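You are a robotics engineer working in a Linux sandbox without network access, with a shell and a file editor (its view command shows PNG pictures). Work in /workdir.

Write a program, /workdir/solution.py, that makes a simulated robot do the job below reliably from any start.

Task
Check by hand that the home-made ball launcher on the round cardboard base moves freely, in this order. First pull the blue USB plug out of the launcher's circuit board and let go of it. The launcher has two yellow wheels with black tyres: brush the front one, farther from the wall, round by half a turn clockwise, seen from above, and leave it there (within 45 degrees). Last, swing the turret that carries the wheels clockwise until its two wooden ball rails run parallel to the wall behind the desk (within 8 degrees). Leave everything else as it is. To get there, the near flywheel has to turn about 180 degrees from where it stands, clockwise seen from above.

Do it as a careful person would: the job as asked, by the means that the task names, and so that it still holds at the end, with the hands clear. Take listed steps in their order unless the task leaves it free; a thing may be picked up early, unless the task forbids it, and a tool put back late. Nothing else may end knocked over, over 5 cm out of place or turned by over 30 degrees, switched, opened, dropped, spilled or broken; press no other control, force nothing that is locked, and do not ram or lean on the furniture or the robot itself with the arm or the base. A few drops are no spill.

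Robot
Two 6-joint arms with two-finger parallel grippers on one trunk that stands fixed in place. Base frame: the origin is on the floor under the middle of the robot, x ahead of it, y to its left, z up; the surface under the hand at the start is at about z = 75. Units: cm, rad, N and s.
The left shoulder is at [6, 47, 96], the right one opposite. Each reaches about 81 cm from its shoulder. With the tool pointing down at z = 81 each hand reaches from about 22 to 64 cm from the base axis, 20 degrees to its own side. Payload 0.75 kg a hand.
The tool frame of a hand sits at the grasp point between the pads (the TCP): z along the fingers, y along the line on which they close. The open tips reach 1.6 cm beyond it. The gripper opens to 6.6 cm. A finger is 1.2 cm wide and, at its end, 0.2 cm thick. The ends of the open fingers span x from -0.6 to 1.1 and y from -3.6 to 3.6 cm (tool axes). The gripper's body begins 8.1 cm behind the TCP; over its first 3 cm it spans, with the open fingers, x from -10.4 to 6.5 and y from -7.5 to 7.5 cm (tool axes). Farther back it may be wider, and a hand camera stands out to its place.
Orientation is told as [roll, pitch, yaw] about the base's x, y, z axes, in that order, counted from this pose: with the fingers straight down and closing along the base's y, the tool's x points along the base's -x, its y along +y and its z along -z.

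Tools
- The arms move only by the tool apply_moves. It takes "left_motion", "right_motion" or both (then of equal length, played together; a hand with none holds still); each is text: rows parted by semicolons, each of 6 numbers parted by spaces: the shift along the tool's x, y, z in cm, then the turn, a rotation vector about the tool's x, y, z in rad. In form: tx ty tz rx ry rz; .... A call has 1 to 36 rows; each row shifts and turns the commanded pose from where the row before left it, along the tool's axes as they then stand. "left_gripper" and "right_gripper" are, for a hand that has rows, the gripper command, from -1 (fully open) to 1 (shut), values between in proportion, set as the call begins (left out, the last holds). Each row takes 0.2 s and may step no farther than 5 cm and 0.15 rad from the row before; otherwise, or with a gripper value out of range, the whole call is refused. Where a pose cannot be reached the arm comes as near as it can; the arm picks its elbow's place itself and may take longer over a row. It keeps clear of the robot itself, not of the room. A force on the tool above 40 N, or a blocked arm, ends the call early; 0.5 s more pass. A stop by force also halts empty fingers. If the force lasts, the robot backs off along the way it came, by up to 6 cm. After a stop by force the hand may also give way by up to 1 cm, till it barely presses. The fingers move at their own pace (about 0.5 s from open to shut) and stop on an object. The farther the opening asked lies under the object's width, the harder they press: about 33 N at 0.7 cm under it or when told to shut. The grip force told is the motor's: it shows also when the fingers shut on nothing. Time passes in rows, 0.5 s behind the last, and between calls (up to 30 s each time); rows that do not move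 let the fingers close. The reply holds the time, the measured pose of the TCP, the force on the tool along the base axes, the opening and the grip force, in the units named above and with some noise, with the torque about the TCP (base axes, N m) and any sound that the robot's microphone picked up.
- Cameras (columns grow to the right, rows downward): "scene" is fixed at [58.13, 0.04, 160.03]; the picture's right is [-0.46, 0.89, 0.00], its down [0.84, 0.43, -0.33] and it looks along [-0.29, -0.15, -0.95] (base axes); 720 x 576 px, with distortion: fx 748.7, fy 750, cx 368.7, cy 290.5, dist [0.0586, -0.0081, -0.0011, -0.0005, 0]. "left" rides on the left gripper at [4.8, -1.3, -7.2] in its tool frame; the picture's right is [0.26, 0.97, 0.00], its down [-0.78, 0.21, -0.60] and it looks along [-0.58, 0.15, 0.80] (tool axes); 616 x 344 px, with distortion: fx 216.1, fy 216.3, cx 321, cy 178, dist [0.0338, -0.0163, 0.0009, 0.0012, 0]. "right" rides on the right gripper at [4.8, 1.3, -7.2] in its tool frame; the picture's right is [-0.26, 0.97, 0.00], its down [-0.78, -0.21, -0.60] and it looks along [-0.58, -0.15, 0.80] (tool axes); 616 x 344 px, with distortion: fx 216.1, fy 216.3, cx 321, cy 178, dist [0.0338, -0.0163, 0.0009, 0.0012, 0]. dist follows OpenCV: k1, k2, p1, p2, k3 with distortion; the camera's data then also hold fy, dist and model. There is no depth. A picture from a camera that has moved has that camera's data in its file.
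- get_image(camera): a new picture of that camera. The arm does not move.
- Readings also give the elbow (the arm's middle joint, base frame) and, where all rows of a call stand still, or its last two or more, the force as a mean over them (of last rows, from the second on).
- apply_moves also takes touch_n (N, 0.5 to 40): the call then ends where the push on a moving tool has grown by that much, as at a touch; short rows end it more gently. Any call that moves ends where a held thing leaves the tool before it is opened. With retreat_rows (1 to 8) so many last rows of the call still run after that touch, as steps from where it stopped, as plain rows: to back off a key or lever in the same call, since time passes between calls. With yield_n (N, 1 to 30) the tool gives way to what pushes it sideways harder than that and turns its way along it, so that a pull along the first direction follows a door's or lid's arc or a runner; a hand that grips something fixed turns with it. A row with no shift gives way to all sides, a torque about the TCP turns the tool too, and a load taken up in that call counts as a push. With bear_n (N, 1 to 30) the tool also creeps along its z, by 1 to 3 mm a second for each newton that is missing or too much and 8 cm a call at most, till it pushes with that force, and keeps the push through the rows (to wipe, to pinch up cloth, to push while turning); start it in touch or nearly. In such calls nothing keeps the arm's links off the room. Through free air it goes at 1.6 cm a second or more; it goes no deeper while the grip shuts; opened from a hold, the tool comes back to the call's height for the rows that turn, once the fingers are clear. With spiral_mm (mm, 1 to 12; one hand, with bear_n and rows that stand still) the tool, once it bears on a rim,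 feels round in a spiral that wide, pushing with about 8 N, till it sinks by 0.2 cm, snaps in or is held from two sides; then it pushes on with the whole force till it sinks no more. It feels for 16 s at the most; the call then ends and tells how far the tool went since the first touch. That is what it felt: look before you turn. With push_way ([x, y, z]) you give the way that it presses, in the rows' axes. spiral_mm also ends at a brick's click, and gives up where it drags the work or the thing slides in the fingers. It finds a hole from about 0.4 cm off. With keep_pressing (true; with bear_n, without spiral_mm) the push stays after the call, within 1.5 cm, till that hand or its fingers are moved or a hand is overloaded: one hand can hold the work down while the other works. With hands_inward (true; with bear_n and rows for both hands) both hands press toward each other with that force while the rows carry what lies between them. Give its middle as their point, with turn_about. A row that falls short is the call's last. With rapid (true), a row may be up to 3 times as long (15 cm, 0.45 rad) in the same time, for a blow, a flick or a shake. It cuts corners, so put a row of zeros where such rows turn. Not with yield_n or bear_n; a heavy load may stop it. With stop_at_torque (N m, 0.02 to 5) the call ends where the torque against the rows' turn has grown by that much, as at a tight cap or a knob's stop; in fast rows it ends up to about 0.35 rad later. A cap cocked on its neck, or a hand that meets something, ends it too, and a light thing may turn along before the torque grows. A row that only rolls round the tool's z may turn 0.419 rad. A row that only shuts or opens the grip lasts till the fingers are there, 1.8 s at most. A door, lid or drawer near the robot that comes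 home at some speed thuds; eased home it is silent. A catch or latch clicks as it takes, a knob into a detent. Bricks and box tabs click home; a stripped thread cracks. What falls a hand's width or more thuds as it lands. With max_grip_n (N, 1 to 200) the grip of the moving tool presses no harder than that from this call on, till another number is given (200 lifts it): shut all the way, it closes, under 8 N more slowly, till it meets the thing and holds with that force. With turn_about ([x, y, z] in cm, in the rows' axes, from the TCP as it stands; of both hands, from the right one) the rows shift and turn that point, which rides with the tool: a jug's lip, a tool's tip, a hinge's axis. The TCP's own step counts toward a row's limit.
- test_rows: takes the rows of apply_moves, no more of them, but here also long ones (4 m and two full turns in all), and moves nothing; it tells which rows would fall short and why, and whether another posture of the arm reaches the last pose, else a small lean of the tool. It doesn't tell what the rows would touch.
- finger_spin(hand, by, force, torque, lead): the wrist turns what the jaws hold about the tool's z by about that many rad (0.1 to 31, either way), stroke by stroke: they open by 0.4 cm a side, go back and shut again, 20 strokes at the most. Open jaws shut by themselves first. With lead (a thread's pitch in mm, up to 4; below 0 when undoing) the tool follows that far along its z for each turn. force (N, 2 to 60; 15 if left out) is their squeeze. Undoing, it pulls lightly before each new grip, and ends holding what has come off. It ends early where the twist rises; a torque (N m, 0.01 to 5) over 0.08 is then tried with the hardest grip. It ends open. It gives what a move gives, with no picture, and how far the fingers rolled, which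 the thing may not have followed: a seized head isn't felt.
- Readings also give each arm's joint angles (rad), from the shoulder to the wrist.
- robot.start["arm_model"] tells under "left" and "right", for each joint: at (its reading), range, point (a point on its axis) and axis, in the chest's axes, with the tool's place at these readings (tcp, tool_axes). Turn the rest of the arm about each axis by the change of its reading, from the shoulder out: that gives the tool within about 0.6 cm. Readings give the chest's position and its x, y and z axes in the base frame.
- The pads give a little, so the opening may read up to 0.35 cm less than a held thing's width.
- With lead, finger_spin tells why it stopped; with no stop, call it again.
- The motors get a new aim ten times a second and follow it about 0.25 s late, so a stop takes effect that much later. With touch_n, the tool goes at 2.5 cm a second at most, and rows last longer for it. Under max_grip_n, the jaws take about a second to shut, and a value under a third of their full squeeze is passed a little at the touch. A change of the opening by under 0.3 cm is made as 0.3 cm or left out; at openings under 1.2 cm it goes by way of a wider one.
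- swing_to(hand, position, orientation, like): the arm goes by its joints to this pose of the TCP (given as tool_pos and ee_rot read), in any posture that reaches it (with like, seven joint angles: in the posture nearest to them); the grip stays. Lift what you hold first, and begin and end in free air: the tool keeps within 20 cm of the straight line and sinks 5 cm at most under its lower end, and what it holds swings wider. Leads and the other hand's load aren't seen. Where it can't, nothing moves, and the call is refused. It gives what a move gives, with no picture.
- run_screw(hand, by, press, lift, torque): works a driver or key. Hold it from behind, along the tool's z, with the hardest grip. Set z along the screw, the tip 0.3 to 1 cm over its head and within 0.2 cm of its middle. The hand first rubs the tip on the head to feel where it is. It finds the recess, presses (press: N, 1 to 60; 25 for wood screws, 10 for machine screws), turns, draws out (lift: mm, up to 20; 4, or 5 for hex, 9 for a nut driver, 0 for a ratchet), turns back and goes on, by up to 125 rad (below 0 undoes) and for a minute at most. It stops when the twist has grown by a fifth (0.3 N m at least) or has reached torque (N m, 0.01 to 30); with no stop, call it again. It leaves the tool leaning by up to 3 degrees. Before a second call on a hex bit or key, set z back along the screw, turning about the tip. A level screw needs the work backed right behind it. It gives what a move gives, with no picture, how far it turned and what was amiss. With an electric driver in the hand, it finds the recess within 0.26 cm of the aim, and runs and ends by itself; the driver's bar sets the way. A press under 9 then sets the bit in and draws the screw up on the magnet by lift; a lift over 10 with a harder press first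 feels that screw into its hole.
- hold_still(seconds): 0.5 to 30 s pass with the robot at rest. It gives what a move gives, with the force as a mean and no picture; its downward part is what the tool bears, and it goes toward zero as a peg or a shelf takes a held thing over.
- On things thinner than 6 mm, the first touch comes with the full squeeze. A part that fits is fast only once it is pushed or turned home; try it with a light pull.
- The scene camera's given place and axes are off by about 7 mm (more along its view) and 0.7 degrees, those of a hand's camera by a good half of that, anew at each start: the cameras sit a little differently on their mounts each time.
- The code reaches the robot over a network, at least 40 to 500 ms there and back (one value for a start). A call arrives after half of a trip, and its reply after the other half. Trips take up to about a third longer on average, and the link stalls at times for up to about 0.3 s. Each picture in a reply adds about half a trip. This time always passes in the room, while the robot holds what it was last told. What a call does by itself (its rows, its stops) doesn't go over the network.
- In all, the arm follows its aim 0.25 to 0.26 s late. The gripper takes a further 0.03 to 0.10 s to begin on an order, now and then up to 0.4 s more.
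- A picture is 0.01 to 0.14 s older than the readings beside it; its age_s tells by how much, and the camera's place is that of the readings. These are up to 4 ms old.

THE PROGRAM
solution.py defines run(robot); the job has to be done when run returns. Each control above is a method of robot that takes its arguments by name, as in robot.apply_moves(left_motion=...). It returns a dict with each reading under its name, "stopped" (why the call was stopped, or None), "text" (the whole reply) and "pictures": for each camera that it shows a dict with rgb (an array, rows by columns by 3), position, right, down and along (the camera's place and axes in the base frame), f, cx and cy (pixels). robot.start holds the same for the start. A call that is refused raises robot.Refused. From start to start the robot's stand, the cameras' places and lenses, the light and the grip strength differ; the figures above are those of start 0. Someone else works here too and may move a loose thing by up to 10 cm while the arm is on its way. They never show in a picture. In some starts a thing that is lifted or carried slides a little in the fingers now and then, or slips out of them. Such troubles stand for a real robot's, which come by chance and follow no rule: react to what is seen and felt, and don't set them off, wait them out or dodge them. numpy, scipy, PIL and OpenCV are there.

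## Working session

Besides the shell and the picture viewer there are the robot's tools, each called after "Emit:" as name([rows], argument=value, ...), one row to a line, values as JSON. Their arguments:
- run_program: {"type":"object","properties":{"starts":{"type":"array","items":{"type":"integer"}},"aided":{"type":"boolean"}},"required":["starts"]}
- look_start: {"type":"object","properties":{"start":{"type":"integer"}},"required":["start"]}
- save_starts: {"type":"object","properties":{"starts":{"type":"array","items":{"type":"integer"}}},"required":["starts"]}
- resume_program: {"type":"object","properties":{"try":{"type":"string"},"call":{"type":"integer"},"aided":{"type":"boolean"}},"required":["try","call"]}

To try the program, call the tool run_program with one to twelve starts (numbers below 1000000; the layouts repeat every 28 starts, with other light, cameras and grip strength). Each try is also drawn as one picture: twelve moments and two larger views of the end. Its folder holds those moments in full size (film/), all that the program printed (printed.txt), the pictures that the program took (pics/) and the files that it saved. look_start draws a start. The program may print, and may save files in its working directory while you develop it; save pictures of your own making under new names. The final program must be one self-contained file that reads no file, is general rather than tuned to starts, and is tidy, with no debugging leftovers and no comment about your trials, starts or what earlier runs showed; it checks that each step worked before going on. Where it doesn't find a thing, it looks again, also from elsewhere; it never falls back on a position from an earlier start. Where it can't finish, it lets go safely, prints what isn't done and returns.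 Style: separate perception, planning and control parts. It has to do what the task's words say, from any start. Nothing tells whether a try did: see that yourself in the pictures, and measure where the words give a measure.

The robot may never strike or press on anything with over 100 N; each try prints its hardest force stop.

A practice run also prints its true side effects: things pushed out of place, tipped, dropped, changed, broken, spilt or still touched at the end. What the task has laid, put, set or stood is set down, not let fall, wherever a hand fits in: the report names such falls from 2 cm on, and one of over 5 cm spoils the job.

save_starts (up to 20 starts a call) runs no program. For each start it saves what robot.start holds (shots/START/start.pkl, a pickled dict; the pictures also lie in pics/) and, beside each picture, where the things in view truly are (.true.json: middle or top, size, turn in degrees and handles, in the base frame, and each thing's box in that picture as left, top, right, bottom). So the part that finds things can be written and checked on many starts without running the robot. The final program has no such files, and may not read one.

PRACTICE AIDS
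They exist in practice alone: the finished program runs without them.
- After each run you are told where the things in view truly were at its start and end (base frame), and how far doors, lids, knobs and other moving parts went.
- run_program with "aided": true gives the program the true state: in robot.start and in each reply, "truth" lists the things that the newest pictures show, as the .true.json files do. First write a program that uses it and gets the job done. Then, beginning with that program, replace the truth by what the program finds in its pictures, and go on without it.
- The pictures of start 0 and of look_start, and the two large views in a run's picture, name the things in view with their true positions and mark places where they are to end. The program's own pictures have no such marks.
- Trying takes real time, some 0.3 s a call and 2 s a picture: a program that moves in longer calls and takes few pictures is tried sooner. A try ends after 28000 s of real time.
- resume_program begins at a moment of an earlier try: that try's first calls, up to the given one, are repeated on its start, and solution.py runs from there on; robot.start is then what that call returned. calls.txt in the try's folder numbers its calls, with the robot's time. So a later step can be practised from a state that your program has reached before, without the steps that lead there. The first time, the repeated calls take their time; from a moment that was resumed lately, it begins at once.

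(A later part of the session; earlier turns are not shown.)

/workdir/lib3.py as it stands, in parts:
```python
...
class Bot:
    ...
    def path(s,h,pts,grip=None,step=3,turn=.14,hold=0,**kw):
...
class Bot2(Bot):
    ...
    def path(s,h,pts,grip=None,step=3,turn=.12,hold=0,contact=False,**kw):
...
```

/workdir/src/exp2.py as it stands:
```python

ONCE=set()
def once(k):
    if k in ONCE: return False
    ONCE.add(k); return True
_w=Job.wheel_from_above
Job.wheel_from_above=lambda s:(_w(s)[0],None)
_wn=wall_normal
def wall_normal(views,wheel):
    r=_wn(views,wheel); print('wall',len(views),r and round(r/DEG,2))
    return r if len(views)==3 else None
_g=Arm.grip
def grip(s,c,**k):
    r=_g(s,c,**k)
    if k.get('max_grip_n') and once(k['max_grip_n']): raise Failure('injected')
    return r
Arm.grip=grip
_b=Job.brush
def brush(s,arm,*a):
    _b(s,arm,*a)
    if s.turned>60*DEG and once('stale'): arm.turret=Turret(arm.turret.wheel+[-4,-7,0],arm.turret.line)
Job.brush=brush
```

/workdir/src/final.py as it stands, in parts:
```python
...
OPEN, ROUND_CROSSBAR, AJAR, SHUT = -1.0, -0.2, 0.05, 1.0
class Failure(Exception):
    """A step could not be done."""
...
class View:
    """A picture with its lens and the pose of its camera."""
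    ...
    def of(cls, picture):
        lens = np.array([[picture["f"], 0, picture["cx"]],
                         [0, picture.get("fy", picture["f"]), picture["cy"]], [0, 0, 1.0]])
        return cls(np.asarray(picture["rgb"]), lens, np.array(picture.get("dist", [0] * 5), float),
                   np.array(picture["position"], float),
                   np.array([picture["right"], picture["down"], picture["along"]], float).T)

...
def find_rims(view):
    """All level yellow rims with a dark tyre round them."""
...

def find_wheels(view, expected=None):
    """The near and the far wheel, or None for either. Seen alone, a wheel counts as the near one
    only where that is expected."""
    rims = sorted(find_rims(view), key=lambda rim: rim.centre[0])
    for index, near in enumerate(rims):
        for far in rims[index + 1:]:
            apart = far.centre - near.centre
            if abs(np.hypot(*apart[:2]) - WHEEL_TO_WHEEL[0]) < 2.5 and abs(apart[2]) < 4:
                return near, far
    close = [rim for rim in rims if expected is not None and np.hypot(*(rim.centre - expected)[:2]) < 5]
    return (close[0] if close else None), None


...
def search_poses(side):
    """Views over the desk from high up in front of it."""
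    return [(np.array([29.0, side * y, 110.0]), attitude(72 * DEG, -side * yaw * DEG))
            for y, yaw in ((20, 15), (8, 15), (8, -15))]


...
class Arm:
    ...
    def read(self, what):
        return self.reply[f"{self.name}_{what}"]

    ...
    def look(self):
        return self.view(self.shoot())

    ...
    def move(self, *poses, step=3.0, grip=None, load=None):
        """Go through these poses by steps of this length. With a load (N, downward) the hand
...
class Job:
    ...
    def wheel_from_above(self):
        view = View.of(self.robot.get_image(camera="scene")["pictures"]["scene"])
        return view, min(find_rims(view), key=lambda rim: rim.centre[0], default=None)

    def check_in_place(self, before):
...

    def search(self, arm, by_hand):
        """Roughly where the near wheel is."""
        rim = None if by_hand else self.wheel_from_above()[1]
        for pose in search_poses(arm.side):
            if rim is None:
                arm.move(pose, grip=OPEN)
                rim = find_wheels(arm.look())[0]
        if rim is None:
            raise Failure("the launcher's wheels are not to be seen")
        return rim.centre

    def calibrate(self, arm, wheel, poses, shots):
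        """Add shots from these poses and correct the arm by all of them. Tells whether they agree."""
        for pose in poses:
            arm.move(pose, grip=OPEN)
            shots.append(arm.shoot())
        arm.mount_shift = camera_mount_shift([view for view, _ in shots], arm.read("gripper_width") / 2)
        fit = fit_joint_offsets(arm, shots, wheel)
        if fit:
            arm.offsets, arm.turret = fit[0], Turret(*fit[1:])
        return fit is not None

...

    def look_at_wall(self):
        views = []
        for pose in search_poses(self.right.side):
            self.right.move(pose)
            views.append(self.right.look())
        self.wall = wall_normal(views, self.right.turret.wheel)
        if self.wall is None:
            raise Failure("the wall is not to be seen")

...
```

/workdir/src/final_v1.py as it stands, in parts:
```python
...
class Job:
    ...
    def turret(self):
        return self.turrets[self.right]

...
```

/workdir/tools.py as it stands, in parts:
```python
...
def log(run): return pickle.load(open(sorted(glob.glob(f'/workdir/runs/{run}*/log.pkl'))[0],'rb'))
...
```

View /workdir/v/a.png

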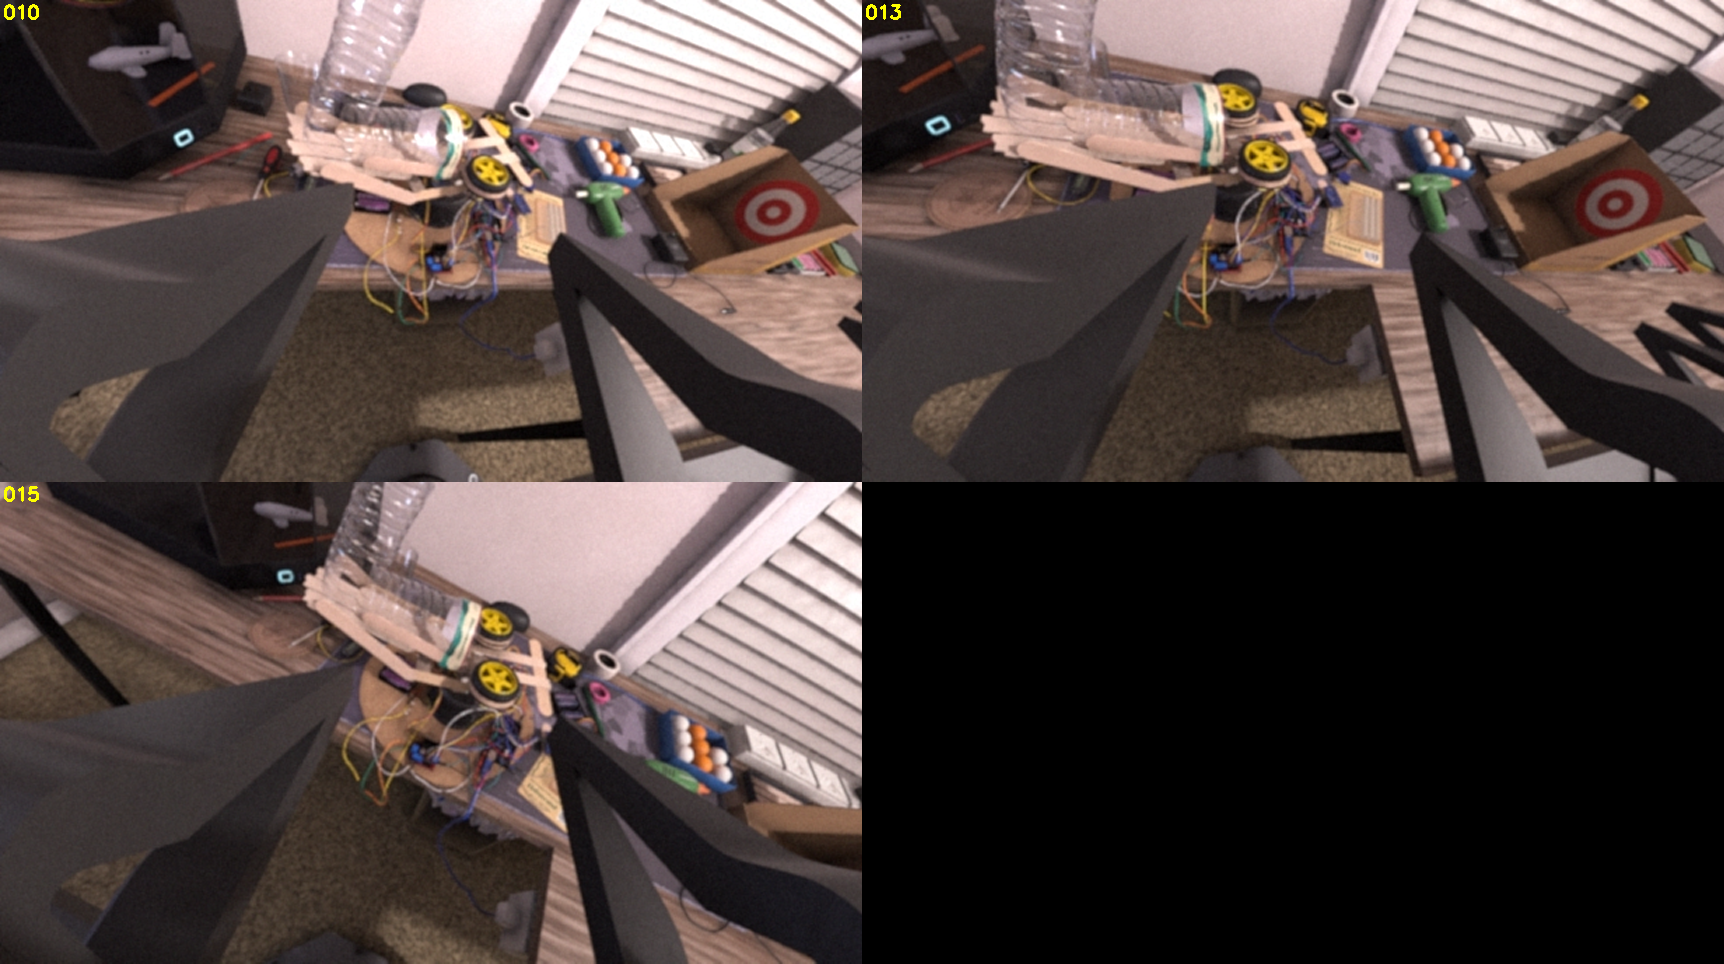

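View /workdir/v/b.png

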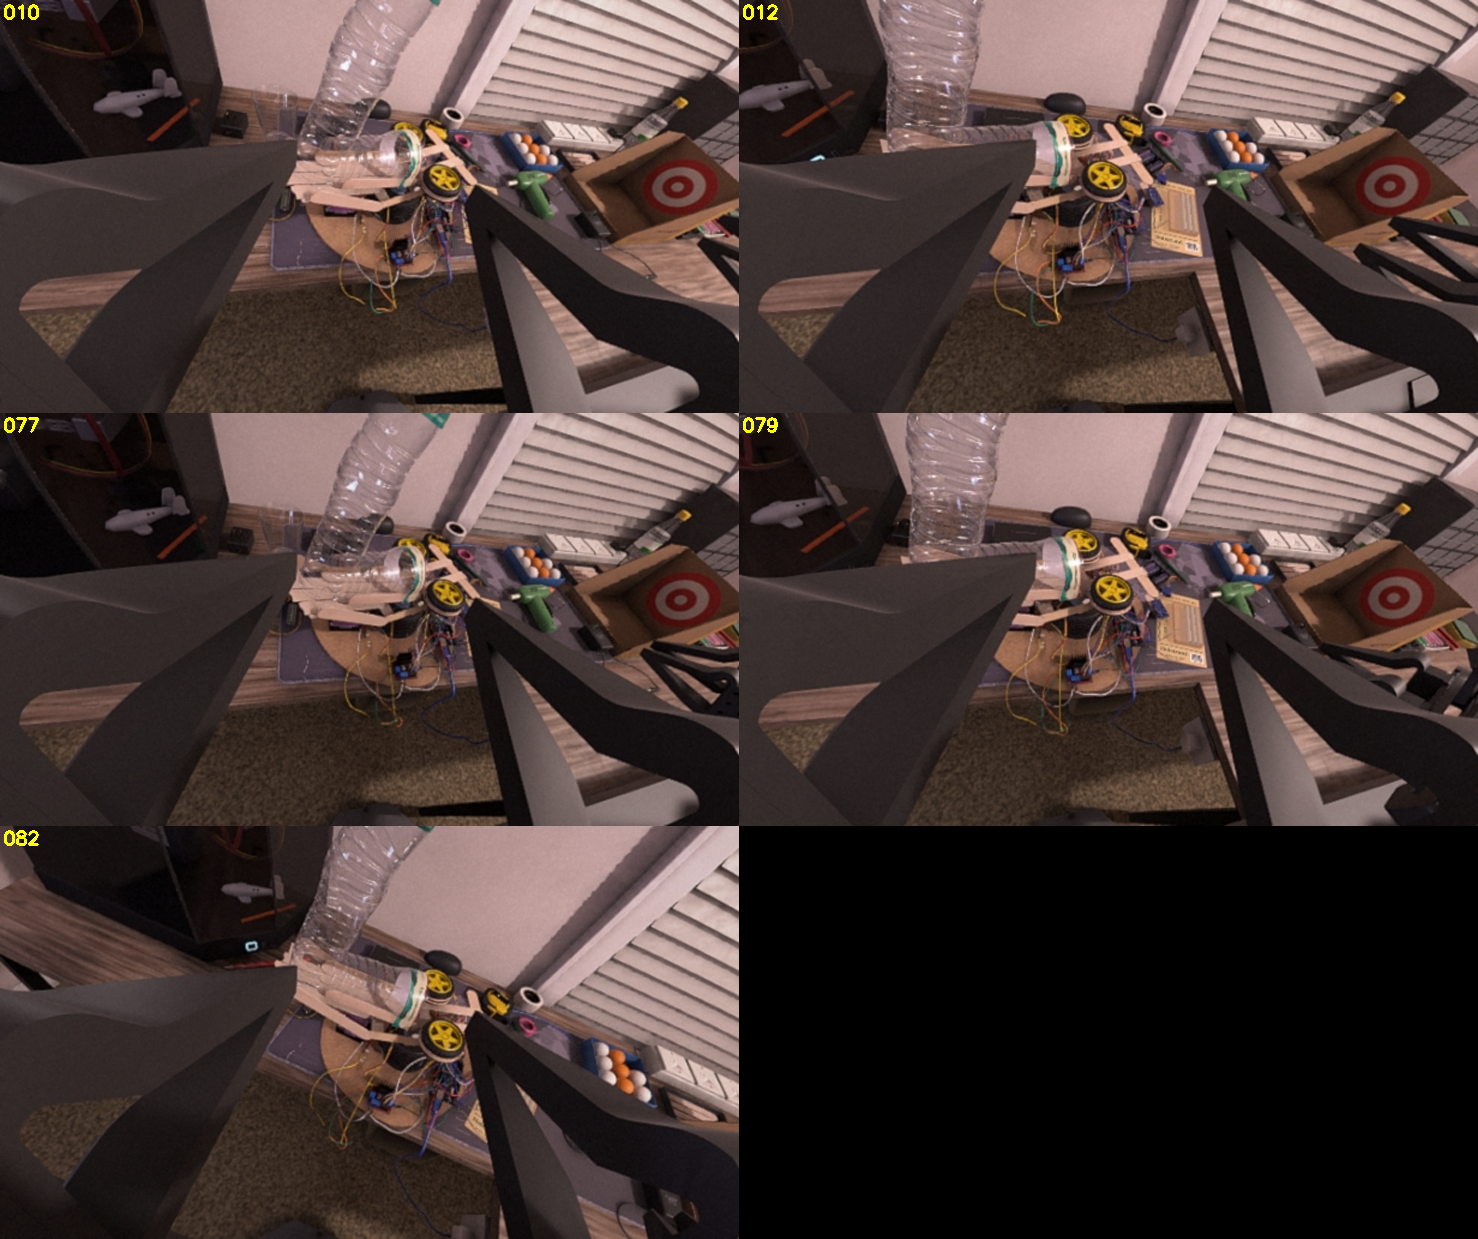

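```bash
cd /workdir && cat > t_search.py <<'E'
import sys; sys.path.insert(0,'src')
import numpy as np, importlib
import final as F
from tools import log
np.set_printoptions(precision=2,suppress=True,linewidth=170)
for run in ('027_start21','027_start0','027_start2'):
    L=log(run)
    print(run)
    for i,r in enumerate(L):
        if r.get('pictures') and i>0:
            for c,p in r['pictures'].items():
                if c=='scene': continue
                if abs(p['position'][0]-24)>5 or p['position'][2]<110: continue
                v=F.View.of(p)
                t={t['name']:t for t in r.get('truth') or []}
                print(i,c,np.array(p['position']),[ (r_.centre,len(r_.edge)) for r_ in F.find_rims(v)], t.get('near flywheel',{}).get('centre'))
E
python t_search.py
```

```text
027_start21
8 left [ 23.98  22.64 116.99] [(array([53.22,  5.2 , 91.93]), 62)] [53.1, 5.1, 90.0]
10 left [ 24.25  10.45 116.5 ] [(array([52.51,  5.17, 93.41]), 58), (array([57.67,  8.94, 96.87]), 42)] [53.1, 5.1, 90.0]
12 left [ 23.52   7.66 116.85] [(array([52.14,  5.05, 92.57]), 67), (array([58.67,  8.46, 95.05]), 46)] [53.1, 5.1, 90.0]
16 left [ 23.86  22.83 116.98] [(array([53.47,  5.06, 91.77]), 62)] [53.1, 5.1, 90.0]
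18 left [ 24.3   10.57 116.72] [(array([52.61,  5.19, 93.37]), 61), (array([57.48,  8.97, 97.03]), 42)] [53.1, 5.1, 90.0]
20 left [ 23.8    7.75 116.69] [(array([52.3 ,  5.07, 92.41]), 68), (array([59.21,  8.41, 94.69]), 48)] [53.1, 5.1, 90.0]
24 left [ 24.41  22.44 116.93] [(array([53.62,  4.95, 91.57]), 58)] [53.1, 5.1, 90.0]
26 left [ 23.95  10.8  116.92] [(array([52.67,  5.21, 93.26]), 55), (array([57.54,  9.01, 96.98]), 42)] [53.1, 5.1, 90.0]
28 left [ 23.68   7.66 116.9 ] [(array([52.29,  5.06, 92.46]), 67), (array([59.22,  8.54, 94.77]), 45)] [53.1, 5.1, 90.0]
32 left [ 24.13  22.62 116.78] [(array([53.59,  5.  , 91.64]), 57)] [53.1, 5.1, 90.0]
34 left [ 24.24  10.78 117.13] [(array([52.58,  5.27, 93.47]), 61), (array([58.39,  8.9 , 96.58]), 44)] [53.1, 5.1, 90.0]
36 left [ 23.82   7.69 116.8 ] [(array([52.17,  5.07, 92.58]), 67), (array([58.45,  8.53, 95.16]), 44)] [53.1, 5.1, 90.0]
40 left [ 24.18  22.57 116.76] [(array([53.47,  5.07, 91.72]), 57)] [53.1, 5.1, 90.0]
42 left [ 24.27  10.86 116.88] [(array([52.58,  5.25, 93.37]), 63), (array([58.05,  8.98, 96.73]), 42)] [53.1, 5.1, 90.0]
44 left [ 23.44   7.73 116.89] [(array([52.05,  5.08, 92.68]), 71)] [53.1, 5.1, 90.0]
027_start0
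8 left [ 24.05  22.68 116.74] [(array([49.39,  1.11, 88.66]), 59)] [48.1, 0.1, 90.0]
10 left [ 24.24  10.17 116.58] [(array([47.96,  2.08, 90.36]), 67), (array([56.9 ,  6.02, 91.12]), 49)] [48.1, 0.1, 90.0]
22 right [ 24.01 -22.58 116.8 ] [(array([46.59, -1.62, 88.81]), 68)] [48.1, 0.1, 90.0]
24 right [ 24.25 -10.33 116.35] [(array([46.06, -2.02, 88.51]), 66), (array([57.19,  1.58, 86.83]), 57)] [48.1, 0.1, 90.0]
64 left [ 23.9   23.28 117.35] [(array([49.07,  1.34, 88.81]), 59)] [48.1, 0.1, 90.0]
66 left [ 23.92  11.09 117.48] [(array([47.78,  2.15, 90.47]), 68)] [48.1, 0.1, 90.0]
68 left [ 23.43   8.31 117.45] [(array([47.21,  1.81, 90.05]), 67)] [48.1, 0.1, 90.0]
72 left [ 23.96  23.4  117.24] [(array([48.8 ,  1.5 , 89.15]), 61)] [48.1, 0.1, 90.0]
74 left [ 24.12  11.22 117.5 ] [(array([47.89,  2.11, 90.31]), 68)] [48.1, 0.1, 90.0]
76 left [ 23.49   8.32 117.57] [(array([47.48,  1.79, 89.78]), 67)] [48.1, 0.1, 90.0]
80 left [ 23.99  23.15 117.39] [(array([49.12,  1.31, 88.85]), 60)] [48.1, 0.1, 90.0]
82 left [ 24.04  11.1  117.48] [(array([47.79,  2.14, 90.47]), 67)] [48.1, 0.1, 90.0]
84 left [ 23.63   8.44 117.62] [(array([47.47,  1.77, 89.83]), 68)] [48.1, 0.1, 90.0]
88 left [ 24.07  23.25 117.17] [(array([48.34,  1.84, 89.62]), 62)] [48.1, 0.1, 90.0]
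90 left [ 24.1   11.22 117.56] [(array([47.91,  2.09, 90.31]), 68), (array([56.63,  6.07, 91.28]), 50)] [48.1, 0.1, 90.0]
102 right [ 24.22 -23.16 115.91] [(array([46.8 , -1.26, 88.72]), 60), (array([57.13,  1.79, 87.97]), 55)] [48.1, 0.1, 90.0]
186 right [ 23.84 -23.31 116.15] [(array([46.38, -1.57, 88.96]), 66)] [48.1, 0.1, 90.0]
188 right [ 24.39 -11.   115.51] [(array([46.41, -1.69, 88.14]), 65), (array([56.66,  1.35, 87.46]), 60), (array([ 65.01, -15.85,  79.41]), 31)] [48.1, 0.1, 90.0]
190 right [ 23.42  -8.1  115.71] [(array([46.06, -1.02, 88.05]), 70), (array([56.6 ,  2.21, 87.06]), 68)] [48.1, 0.1, 90.0]
027_start2
8 left [ 24.02  22.57 116.94] [(array([52.37,  4.03, 92.49]), 66)] [53.1, 5.1, 90.0]
10 left [ 24.29  10.24 116.62] [(array([51.99,  3.98, 92.96]), 66), (array([60.5 ,  7.4 , 93.97]), 49)] [53.1, 5.1, 90.0]
22 right [ 24.01 -22.64 116.84] [(array([49.73,  5.25, 92.84]), 62)] [53.1, 5.1, 90.0]
24 right [ 24.37 -10.44 116.36] [(array([50.66,  6.33, 91.86]), 72), (array([58.92,  9.41, 92.85]), 57)] [53.1, 5.1, 90.0]
65 left [ 24.06  22.69 118.52] [(array([52.32,  4.16, 92.65]), 69)] [53.2, 5.1, 90.0]
67 left [ 24.01  10.4  118.16] [(array([52.25,  4.05, 92.83]), 67), (array([60.53,  7.5 , 94.13]), 50)] [53.2, 5.1, 90.0]
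79 right [ 23.91 -22.73 117.38] [(array([49.9 ,  5.49, 92.68]), 64)] [53.2, 5.1, 90.0]
81 right [ 24.01 -10.15 116.94] [(array([50.26,  6.26, 92.21]), 65), (array([59.34,  9.88, 92.55]), 61)] [53.2, 5.1, 90.0]
183 right [ 23.88 -22.58 117.6 ] [(array([50.21,  5.8 , 92.47]), 70)] [53.2, 5.0, 90.0]
185 right [ 23.85 -10.18 117.15] [(array([50.63,  6.3 , 91.89]), 72)] [53.2, 5.0, 90.0]
187 right [ 23.58  -7.44 117.47] [(array([60.02, 10.14, 92.76]), 68)] [53.2, 5.0, 90.0]
```

```bash
cd /workdir && python - <<'E'
s=open('src/final.py').read()
s=s.replace('''def find_wheels(view, expected=None):''','''def nearest_rim(views):
    return min((rim for view in views for rim in find_rims(view)), key=lambda rim: rim.centre[0], default=None)


def find_wheels(view, expected=None):''')
s=s.replace('''        return view, min(find_rims(view), key=lambda rim: rim.centre[0], default=None)
''','''        return view, nearest_rim([view])
''')
old=s[s.index('    def search(self, arm, by_hand):'):s.index('    def calibrate(self')]
s=s.replace(old,'''    def look_around(self, arm):
        views = []
        for pose in search_poses(arm.side):
            arm.move(pose, grip=OPEN)
            views.append(arm.look())
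        return views

    def search(self, arm, by_hand):
        """Roughly where the near wheel is."""
        rim = None if by_hand else self.wheel_from_above()[1]
        rim = rim or nearest_rim(self.look_around(arm))
        if rim is None:
            raise Failure("the launcher's wheels are not to be seen")
        return rim.centre

''')
old=s[s.index('    def look_at_wall(self):'):s.index('        if self.wall is None:\n            raise Failure("the wall')]
s=s.replace(old,'''    def look_at_wall(self):
        self.wall = wall_normal(self.look_around(self.right), self.right.turret.wheel)
''')
open('src/final.py','w').write(s)
E
diff src/final_v3.py src/final.py; cat src/final.py src/dev.py src/exp2.py > solution.py; python -c "import ast;ast.parse(open('solution.py').read())"
```

```text
197a198,201
> def nearest_rim(views):
>     return min((rim for view in views for rim in find_rims(view)), key=lambda rim: rim.centre[0], default=None)
> 
> 
685c689
<         return view, min(find_rims(view), key=lambda rim: rim.centre[0], default=None)
---
>         return view, nearest_rim([view])
691a696,702
>     def look_around(self, arm):
>         views = []
>         for pose in search_poses(arm.side):
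>             arm.move(pose, grip=OPEN)
>             views.append(arm.look())
>         return views
> 
695,698c706
<         for pose in search_poses(arm.side):
<             if rim is None:
<                 arm.move(pose, grip=OPEN)
<                 rim = find_wheels(arm.look())[0]
---
>         rim = rim or nearest_rim(self.look_around(arm))
751,755c759
<         views = []
<         for pose in search_poses(self.right.side):
<             self.right.move(pose)
<             views.append(self.right.look())
<         self.wall = wall_normal(views, self.right.turret.wheel)
---
>         self.wall = wall_normal(self.look_around(self.right), self.right.turret.wheel)
```

Emit:
run_program(starts=[21,0,22], aided=true)

```text
start 21: the program ran to its end; ended at 381 s after 212 calls; force stops 0; side effects: none; picture: runs/028_start21/film.png
truly, at the start (base frame, cm): usb plug middle [50.3, -0.9, 76.7], turned -90.0 degrees; near flywheel middle [53.1, 5.1, 90.0], turned to -0.0 degrees (shut 0.0, open 360.0); launcher turret middle [54.3, 17.1, 97.4], turned to 20.0 degrees (shut 0.0, open 30.0); jumper wire middle [51.5, -0.7, 83.3]; jumper wire middle [42.3, 12.7, 74.6]; jumper wire middle [47.9, 11.5, 76.6]; jumper wire middle [42.0, 13.6, 74.1]; jumper wire middle [52.9, 4.8, 81.0]; jumper wire middle [52.0, -1.9, 83.2]; jumper wire middle [47.5, 15.1, 75.9]; jumper wire middle [46.8, 17.7, 75.2]; far flywheel middle [63.0, 8.6, 90.2], turned to -0.0 degrees (shut 0.0, open 360.0); jumper wire middle [49.2, 0.0, 77.6]; jumper wire middle [48.6, 3.1, 75.8]; jumper wire middle [48.4, 0.1, 76.3]; AA battery middle [57.4, 18.8, 76.6], turned -92.0 degrees
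truly, at the end (base frame, cm): usb plug middle [47.1, -0.6, 76.3], turned -89.0 degrees; near flywheel middle [52.5, 7.0, 90.0], turned to -179.0 degrees (shut 0.0, open 360.0); launcher turret middle [57.2, 18.1, 97.4], turned to 3.0 degrees (shut 0.0, open 30.0); jumper wire middle [50.6, 0.3, 83.3]; jumper wire middle [51.3, -1.2, 82.8]; jumper wire middle [46.9, 17.9, 75.3]; jumper wire middle [47.5, 15.0, 75.9]; jumper wire middle [42.1, 12.3, 74.8]; jumper wire middle [49.1, -0.4, 77.5]; jumper wire middle [42.0, 13.5, 74.0]; jumper wire middle [50.1, -9.3, 75.5]; jumper wire middle [47.8, 11.3, 76.6]; jumper wire middle [48.3, 0.1, 76.2]; jumper wire middle [52.8, 4.7, 81.0]; jumper wire middle [54.5, -11.2, 76.2]; jumper wire middle [48.5, 3.0, 75.8]
truly, parts that move: near flywheel turns from 0 (shut) to 360 (open) degrees: -0 at the start, -179 to -0 on the way, -179 at the end; launcher turret turns from 0 (shut) to 30 (open) degrees: 20 at the start, 3 to 20.6 on the way, 3 at the end; far flywheel turns from 0 (shut) to 360 (open) degrees: -0 at the start, -0.2 to -0 on the way, -0.2 at the end
wall 4 1.07
Could not pull the USB plug: injected.
wall 4 1.23
wall 3 1.04
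Could not swing the turret: injected.
Done: the plug is out, the wheel has turned by 179 degrees and the rails lie 2 degrees off the wall's line.

start 0: the program ran to its end; ended at 327 s after 200 calls; force stops 0; side effects: none; picture: runs/028_start0/film.png
truly, at the start (base frame, cm): usb plug middle [45.3, -5.9, 76.7], turned -90.0 degrees; near flywheel middle [48.1, 0.1, 90.0], turned to -0.0 degrees (shut 0.0, open 360.0); launcher turret middle [49.3, 12.1, 97.4], turned to 20.0 degrees (shut 0.0, open 30.0); jumper wire middle [46.5, -5.7, 83.3]; jumper wire middle [47.0, -6.9, 83.2]; jumper wire middle [47.9, -0.2, 81.0]; jumper wire middle [37.3, 7.7, 74.6]; jumper wire middle [42.9, 6.5, 76.6]; hot glue stick middle [51.8, -23.9, 76.3], turned -16.0 degrees; hot glue stick middle [52.1, -22.7, 76.3], turned -16.0 degrees; jumper wire middle [37.0, 8.6, 74.1]; hot glue stick middle [52.4, -21.5, 76.3], turned -16.0 degrees; far flywheel middle [58.0, 3.6, 90.2], turned to -0.0 degrees (shut 0.0, open 360.0); jumper wire middle [42.5, 10.1, 75.9]; jumper wire middle [49.6, -16.1, 76.2]; jumper wire middle [45.2, -14.2, 75.5]
truly, at the end (base frame, cm): usb plug middle [42.3, -6.0, 76.3], turned -92.0 degrees; near flywheel middle [47.5, 2.0, 90.0], turned to -170.9 degrees (shut 0.0, open 360.0); launcher turret middle [52.2, 13.1, 97.4], turned to 3.3 degrees (shut 0.0, open 30.0); jumper wire middle [45.6, -4.6, 83.3]; jumper wire middle [46.3, -6.1, 82.9]; jumper wire middle [41.8, 12.7, 75.2]; jumper wire middle [37.0, 6.9, 75.4]; string of hot glue middle [44.2, 21.3, 75.3], turned -90.0 degrees; jumper wire middle [42.5, 10.0, 75.9]; jumper wire middle [36.9, 8.5, 74.0]; jumper wire middle [42.8, 6.5, 76.6]; jumper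 wire middle [44.0, -5.4, 77.5]; jumper wire middle [45.0, -14.2, 75.5]; jumper wire middle [43.4, -4.7, 76.3]; jumper wire middle [49.4, -16.1, 76.2]; jumper wire middle [47.8, -0.2, 81.0]
truly, parts that move: near flywheel turns from 0 (shut) to 360 (open) degrees: -0 at the start, -170.9 to 2.3 on the way, -170.9 at the end; launcher turret turns from 0 (shut) to 30 (open) degrees: 20 at the start, 3.3 to 20.1 on the way, 3.3 at the end; far flywheel turns from 0 (shut) to 360 (open) degrees: -0 at the start, -0.2 to 0.1 on the way, -0.2 at the end
wall 4 -0.62
Could not pull the USB plug: injected.
wall 4 -1.21
wall 3 -0.35
Could not swing the turret: injected.
Done: the plug is out, the wheel has turned by 170 degrees and the rails lie 2 degrees off the wall's line.

start 22: the program ran to its end; ended at 375 s after 218 calls; force stops 0; side effects: none; picture: runs/028_start22/film.png
truly, at the start (base frame, cm): usb plug middle [50.3, -0.9, 76.7], turned -90.0 degrees; near flywheel middle [53.1, 5.1, 90.0], turned to -0.0 degrees (shut 0.0, open 360.0); launcher turret middle [54.3, 17.1, 97.4], turned to 20.0 degrees (shut 0.0, open 30.0); jumper wire middle [52.0, -1.9, 83.2]; jumper wire middle [51.5, -0.6, 83.3]; jumper wire middle [50.2, -9.2, 75.5]; jumper wire middle [49.2, 0.0, 77.6]; jumper wire middle [48.4, 0.1, 76.3]; jumper wire middle [54.6, -11.0, 76.2]; jumper wire middle [52.9, 4.8, 81.0]; jumper wire middle [48.6, 3.1, 75.8]; jumper wire middle [42.3, 12.7, 74.6]; jumper wire middle [42.0, 13.6, 74.1]; jumper wire middle [47.9, 11.5, 76.6]; jumper wire middle [47.5, 15.1, 75.9]; hot glue stick middle [56.8, -18.8, 76.3], turned -16.0 degrees
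truly, at the end (base frame, cm): usb plug middle [47.0, -1.0, 76.2], turned -99.0 degrees; near flywheel middle [52.4, 7.2, 90.0], turned to -167.8 degrees (shut 0.0, open 360.0); launcher turret middle [57.3, 18.2, 97.4], turned to 2.5 degrees (shut 0.0, open 30.0); jumper wire middle [50.6, 0.5, 83.3]; jumper wire middle [51.2, -1.0, 82.8]; jumper wire middle [46.8, 17.7, 75.2]; string of hot glue middle [49.2, 26.3, 75.3], turned -90.0 degrees; jumper wire middle [42.0, 12.3, 75.0]; jumper wire middle [49.0, -0.3, 77.5]; jumper wire middle [47.4, 15.1, 75.9]; jumper wire middle [41.9, 13.7, 74.0]; jumper wire middle [50.0, -9.1, 75.5]; jumper wire middle [48.3, 0.3, 76.2]; jumper wire middle [47.8, 11.6, 76.6]; jumper wire middle [52.7, 4.9, 81.0]; jumper wire middle [54.3, -11.0, 76.2]
truly, parts that move: near flywheel turns from 0 (shut) to 360 (open) degrees: -0 at the start, -168.5 to -0 on the way, -167.8 at the end; launcher turret turns from 0 (shut) to 30 (open) degrees: 20 at the start, 2.5 to 21.9 on the way, 2.5 at the end; far flywheel turns from 0 (shut) to 360 (open) degrees: -0 at the start, -0.3 to 0.5 on the way, 0.5 at the end
wall 4 1.03
Could not pull the USB plug: injected.
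wall 4 1.12
wall 3 1.64
Could not swing the turret: injected.
Done: the plug is out, the wheel has turned by 167 degrees and the rails lie 1 degrees off the wall's line.
```

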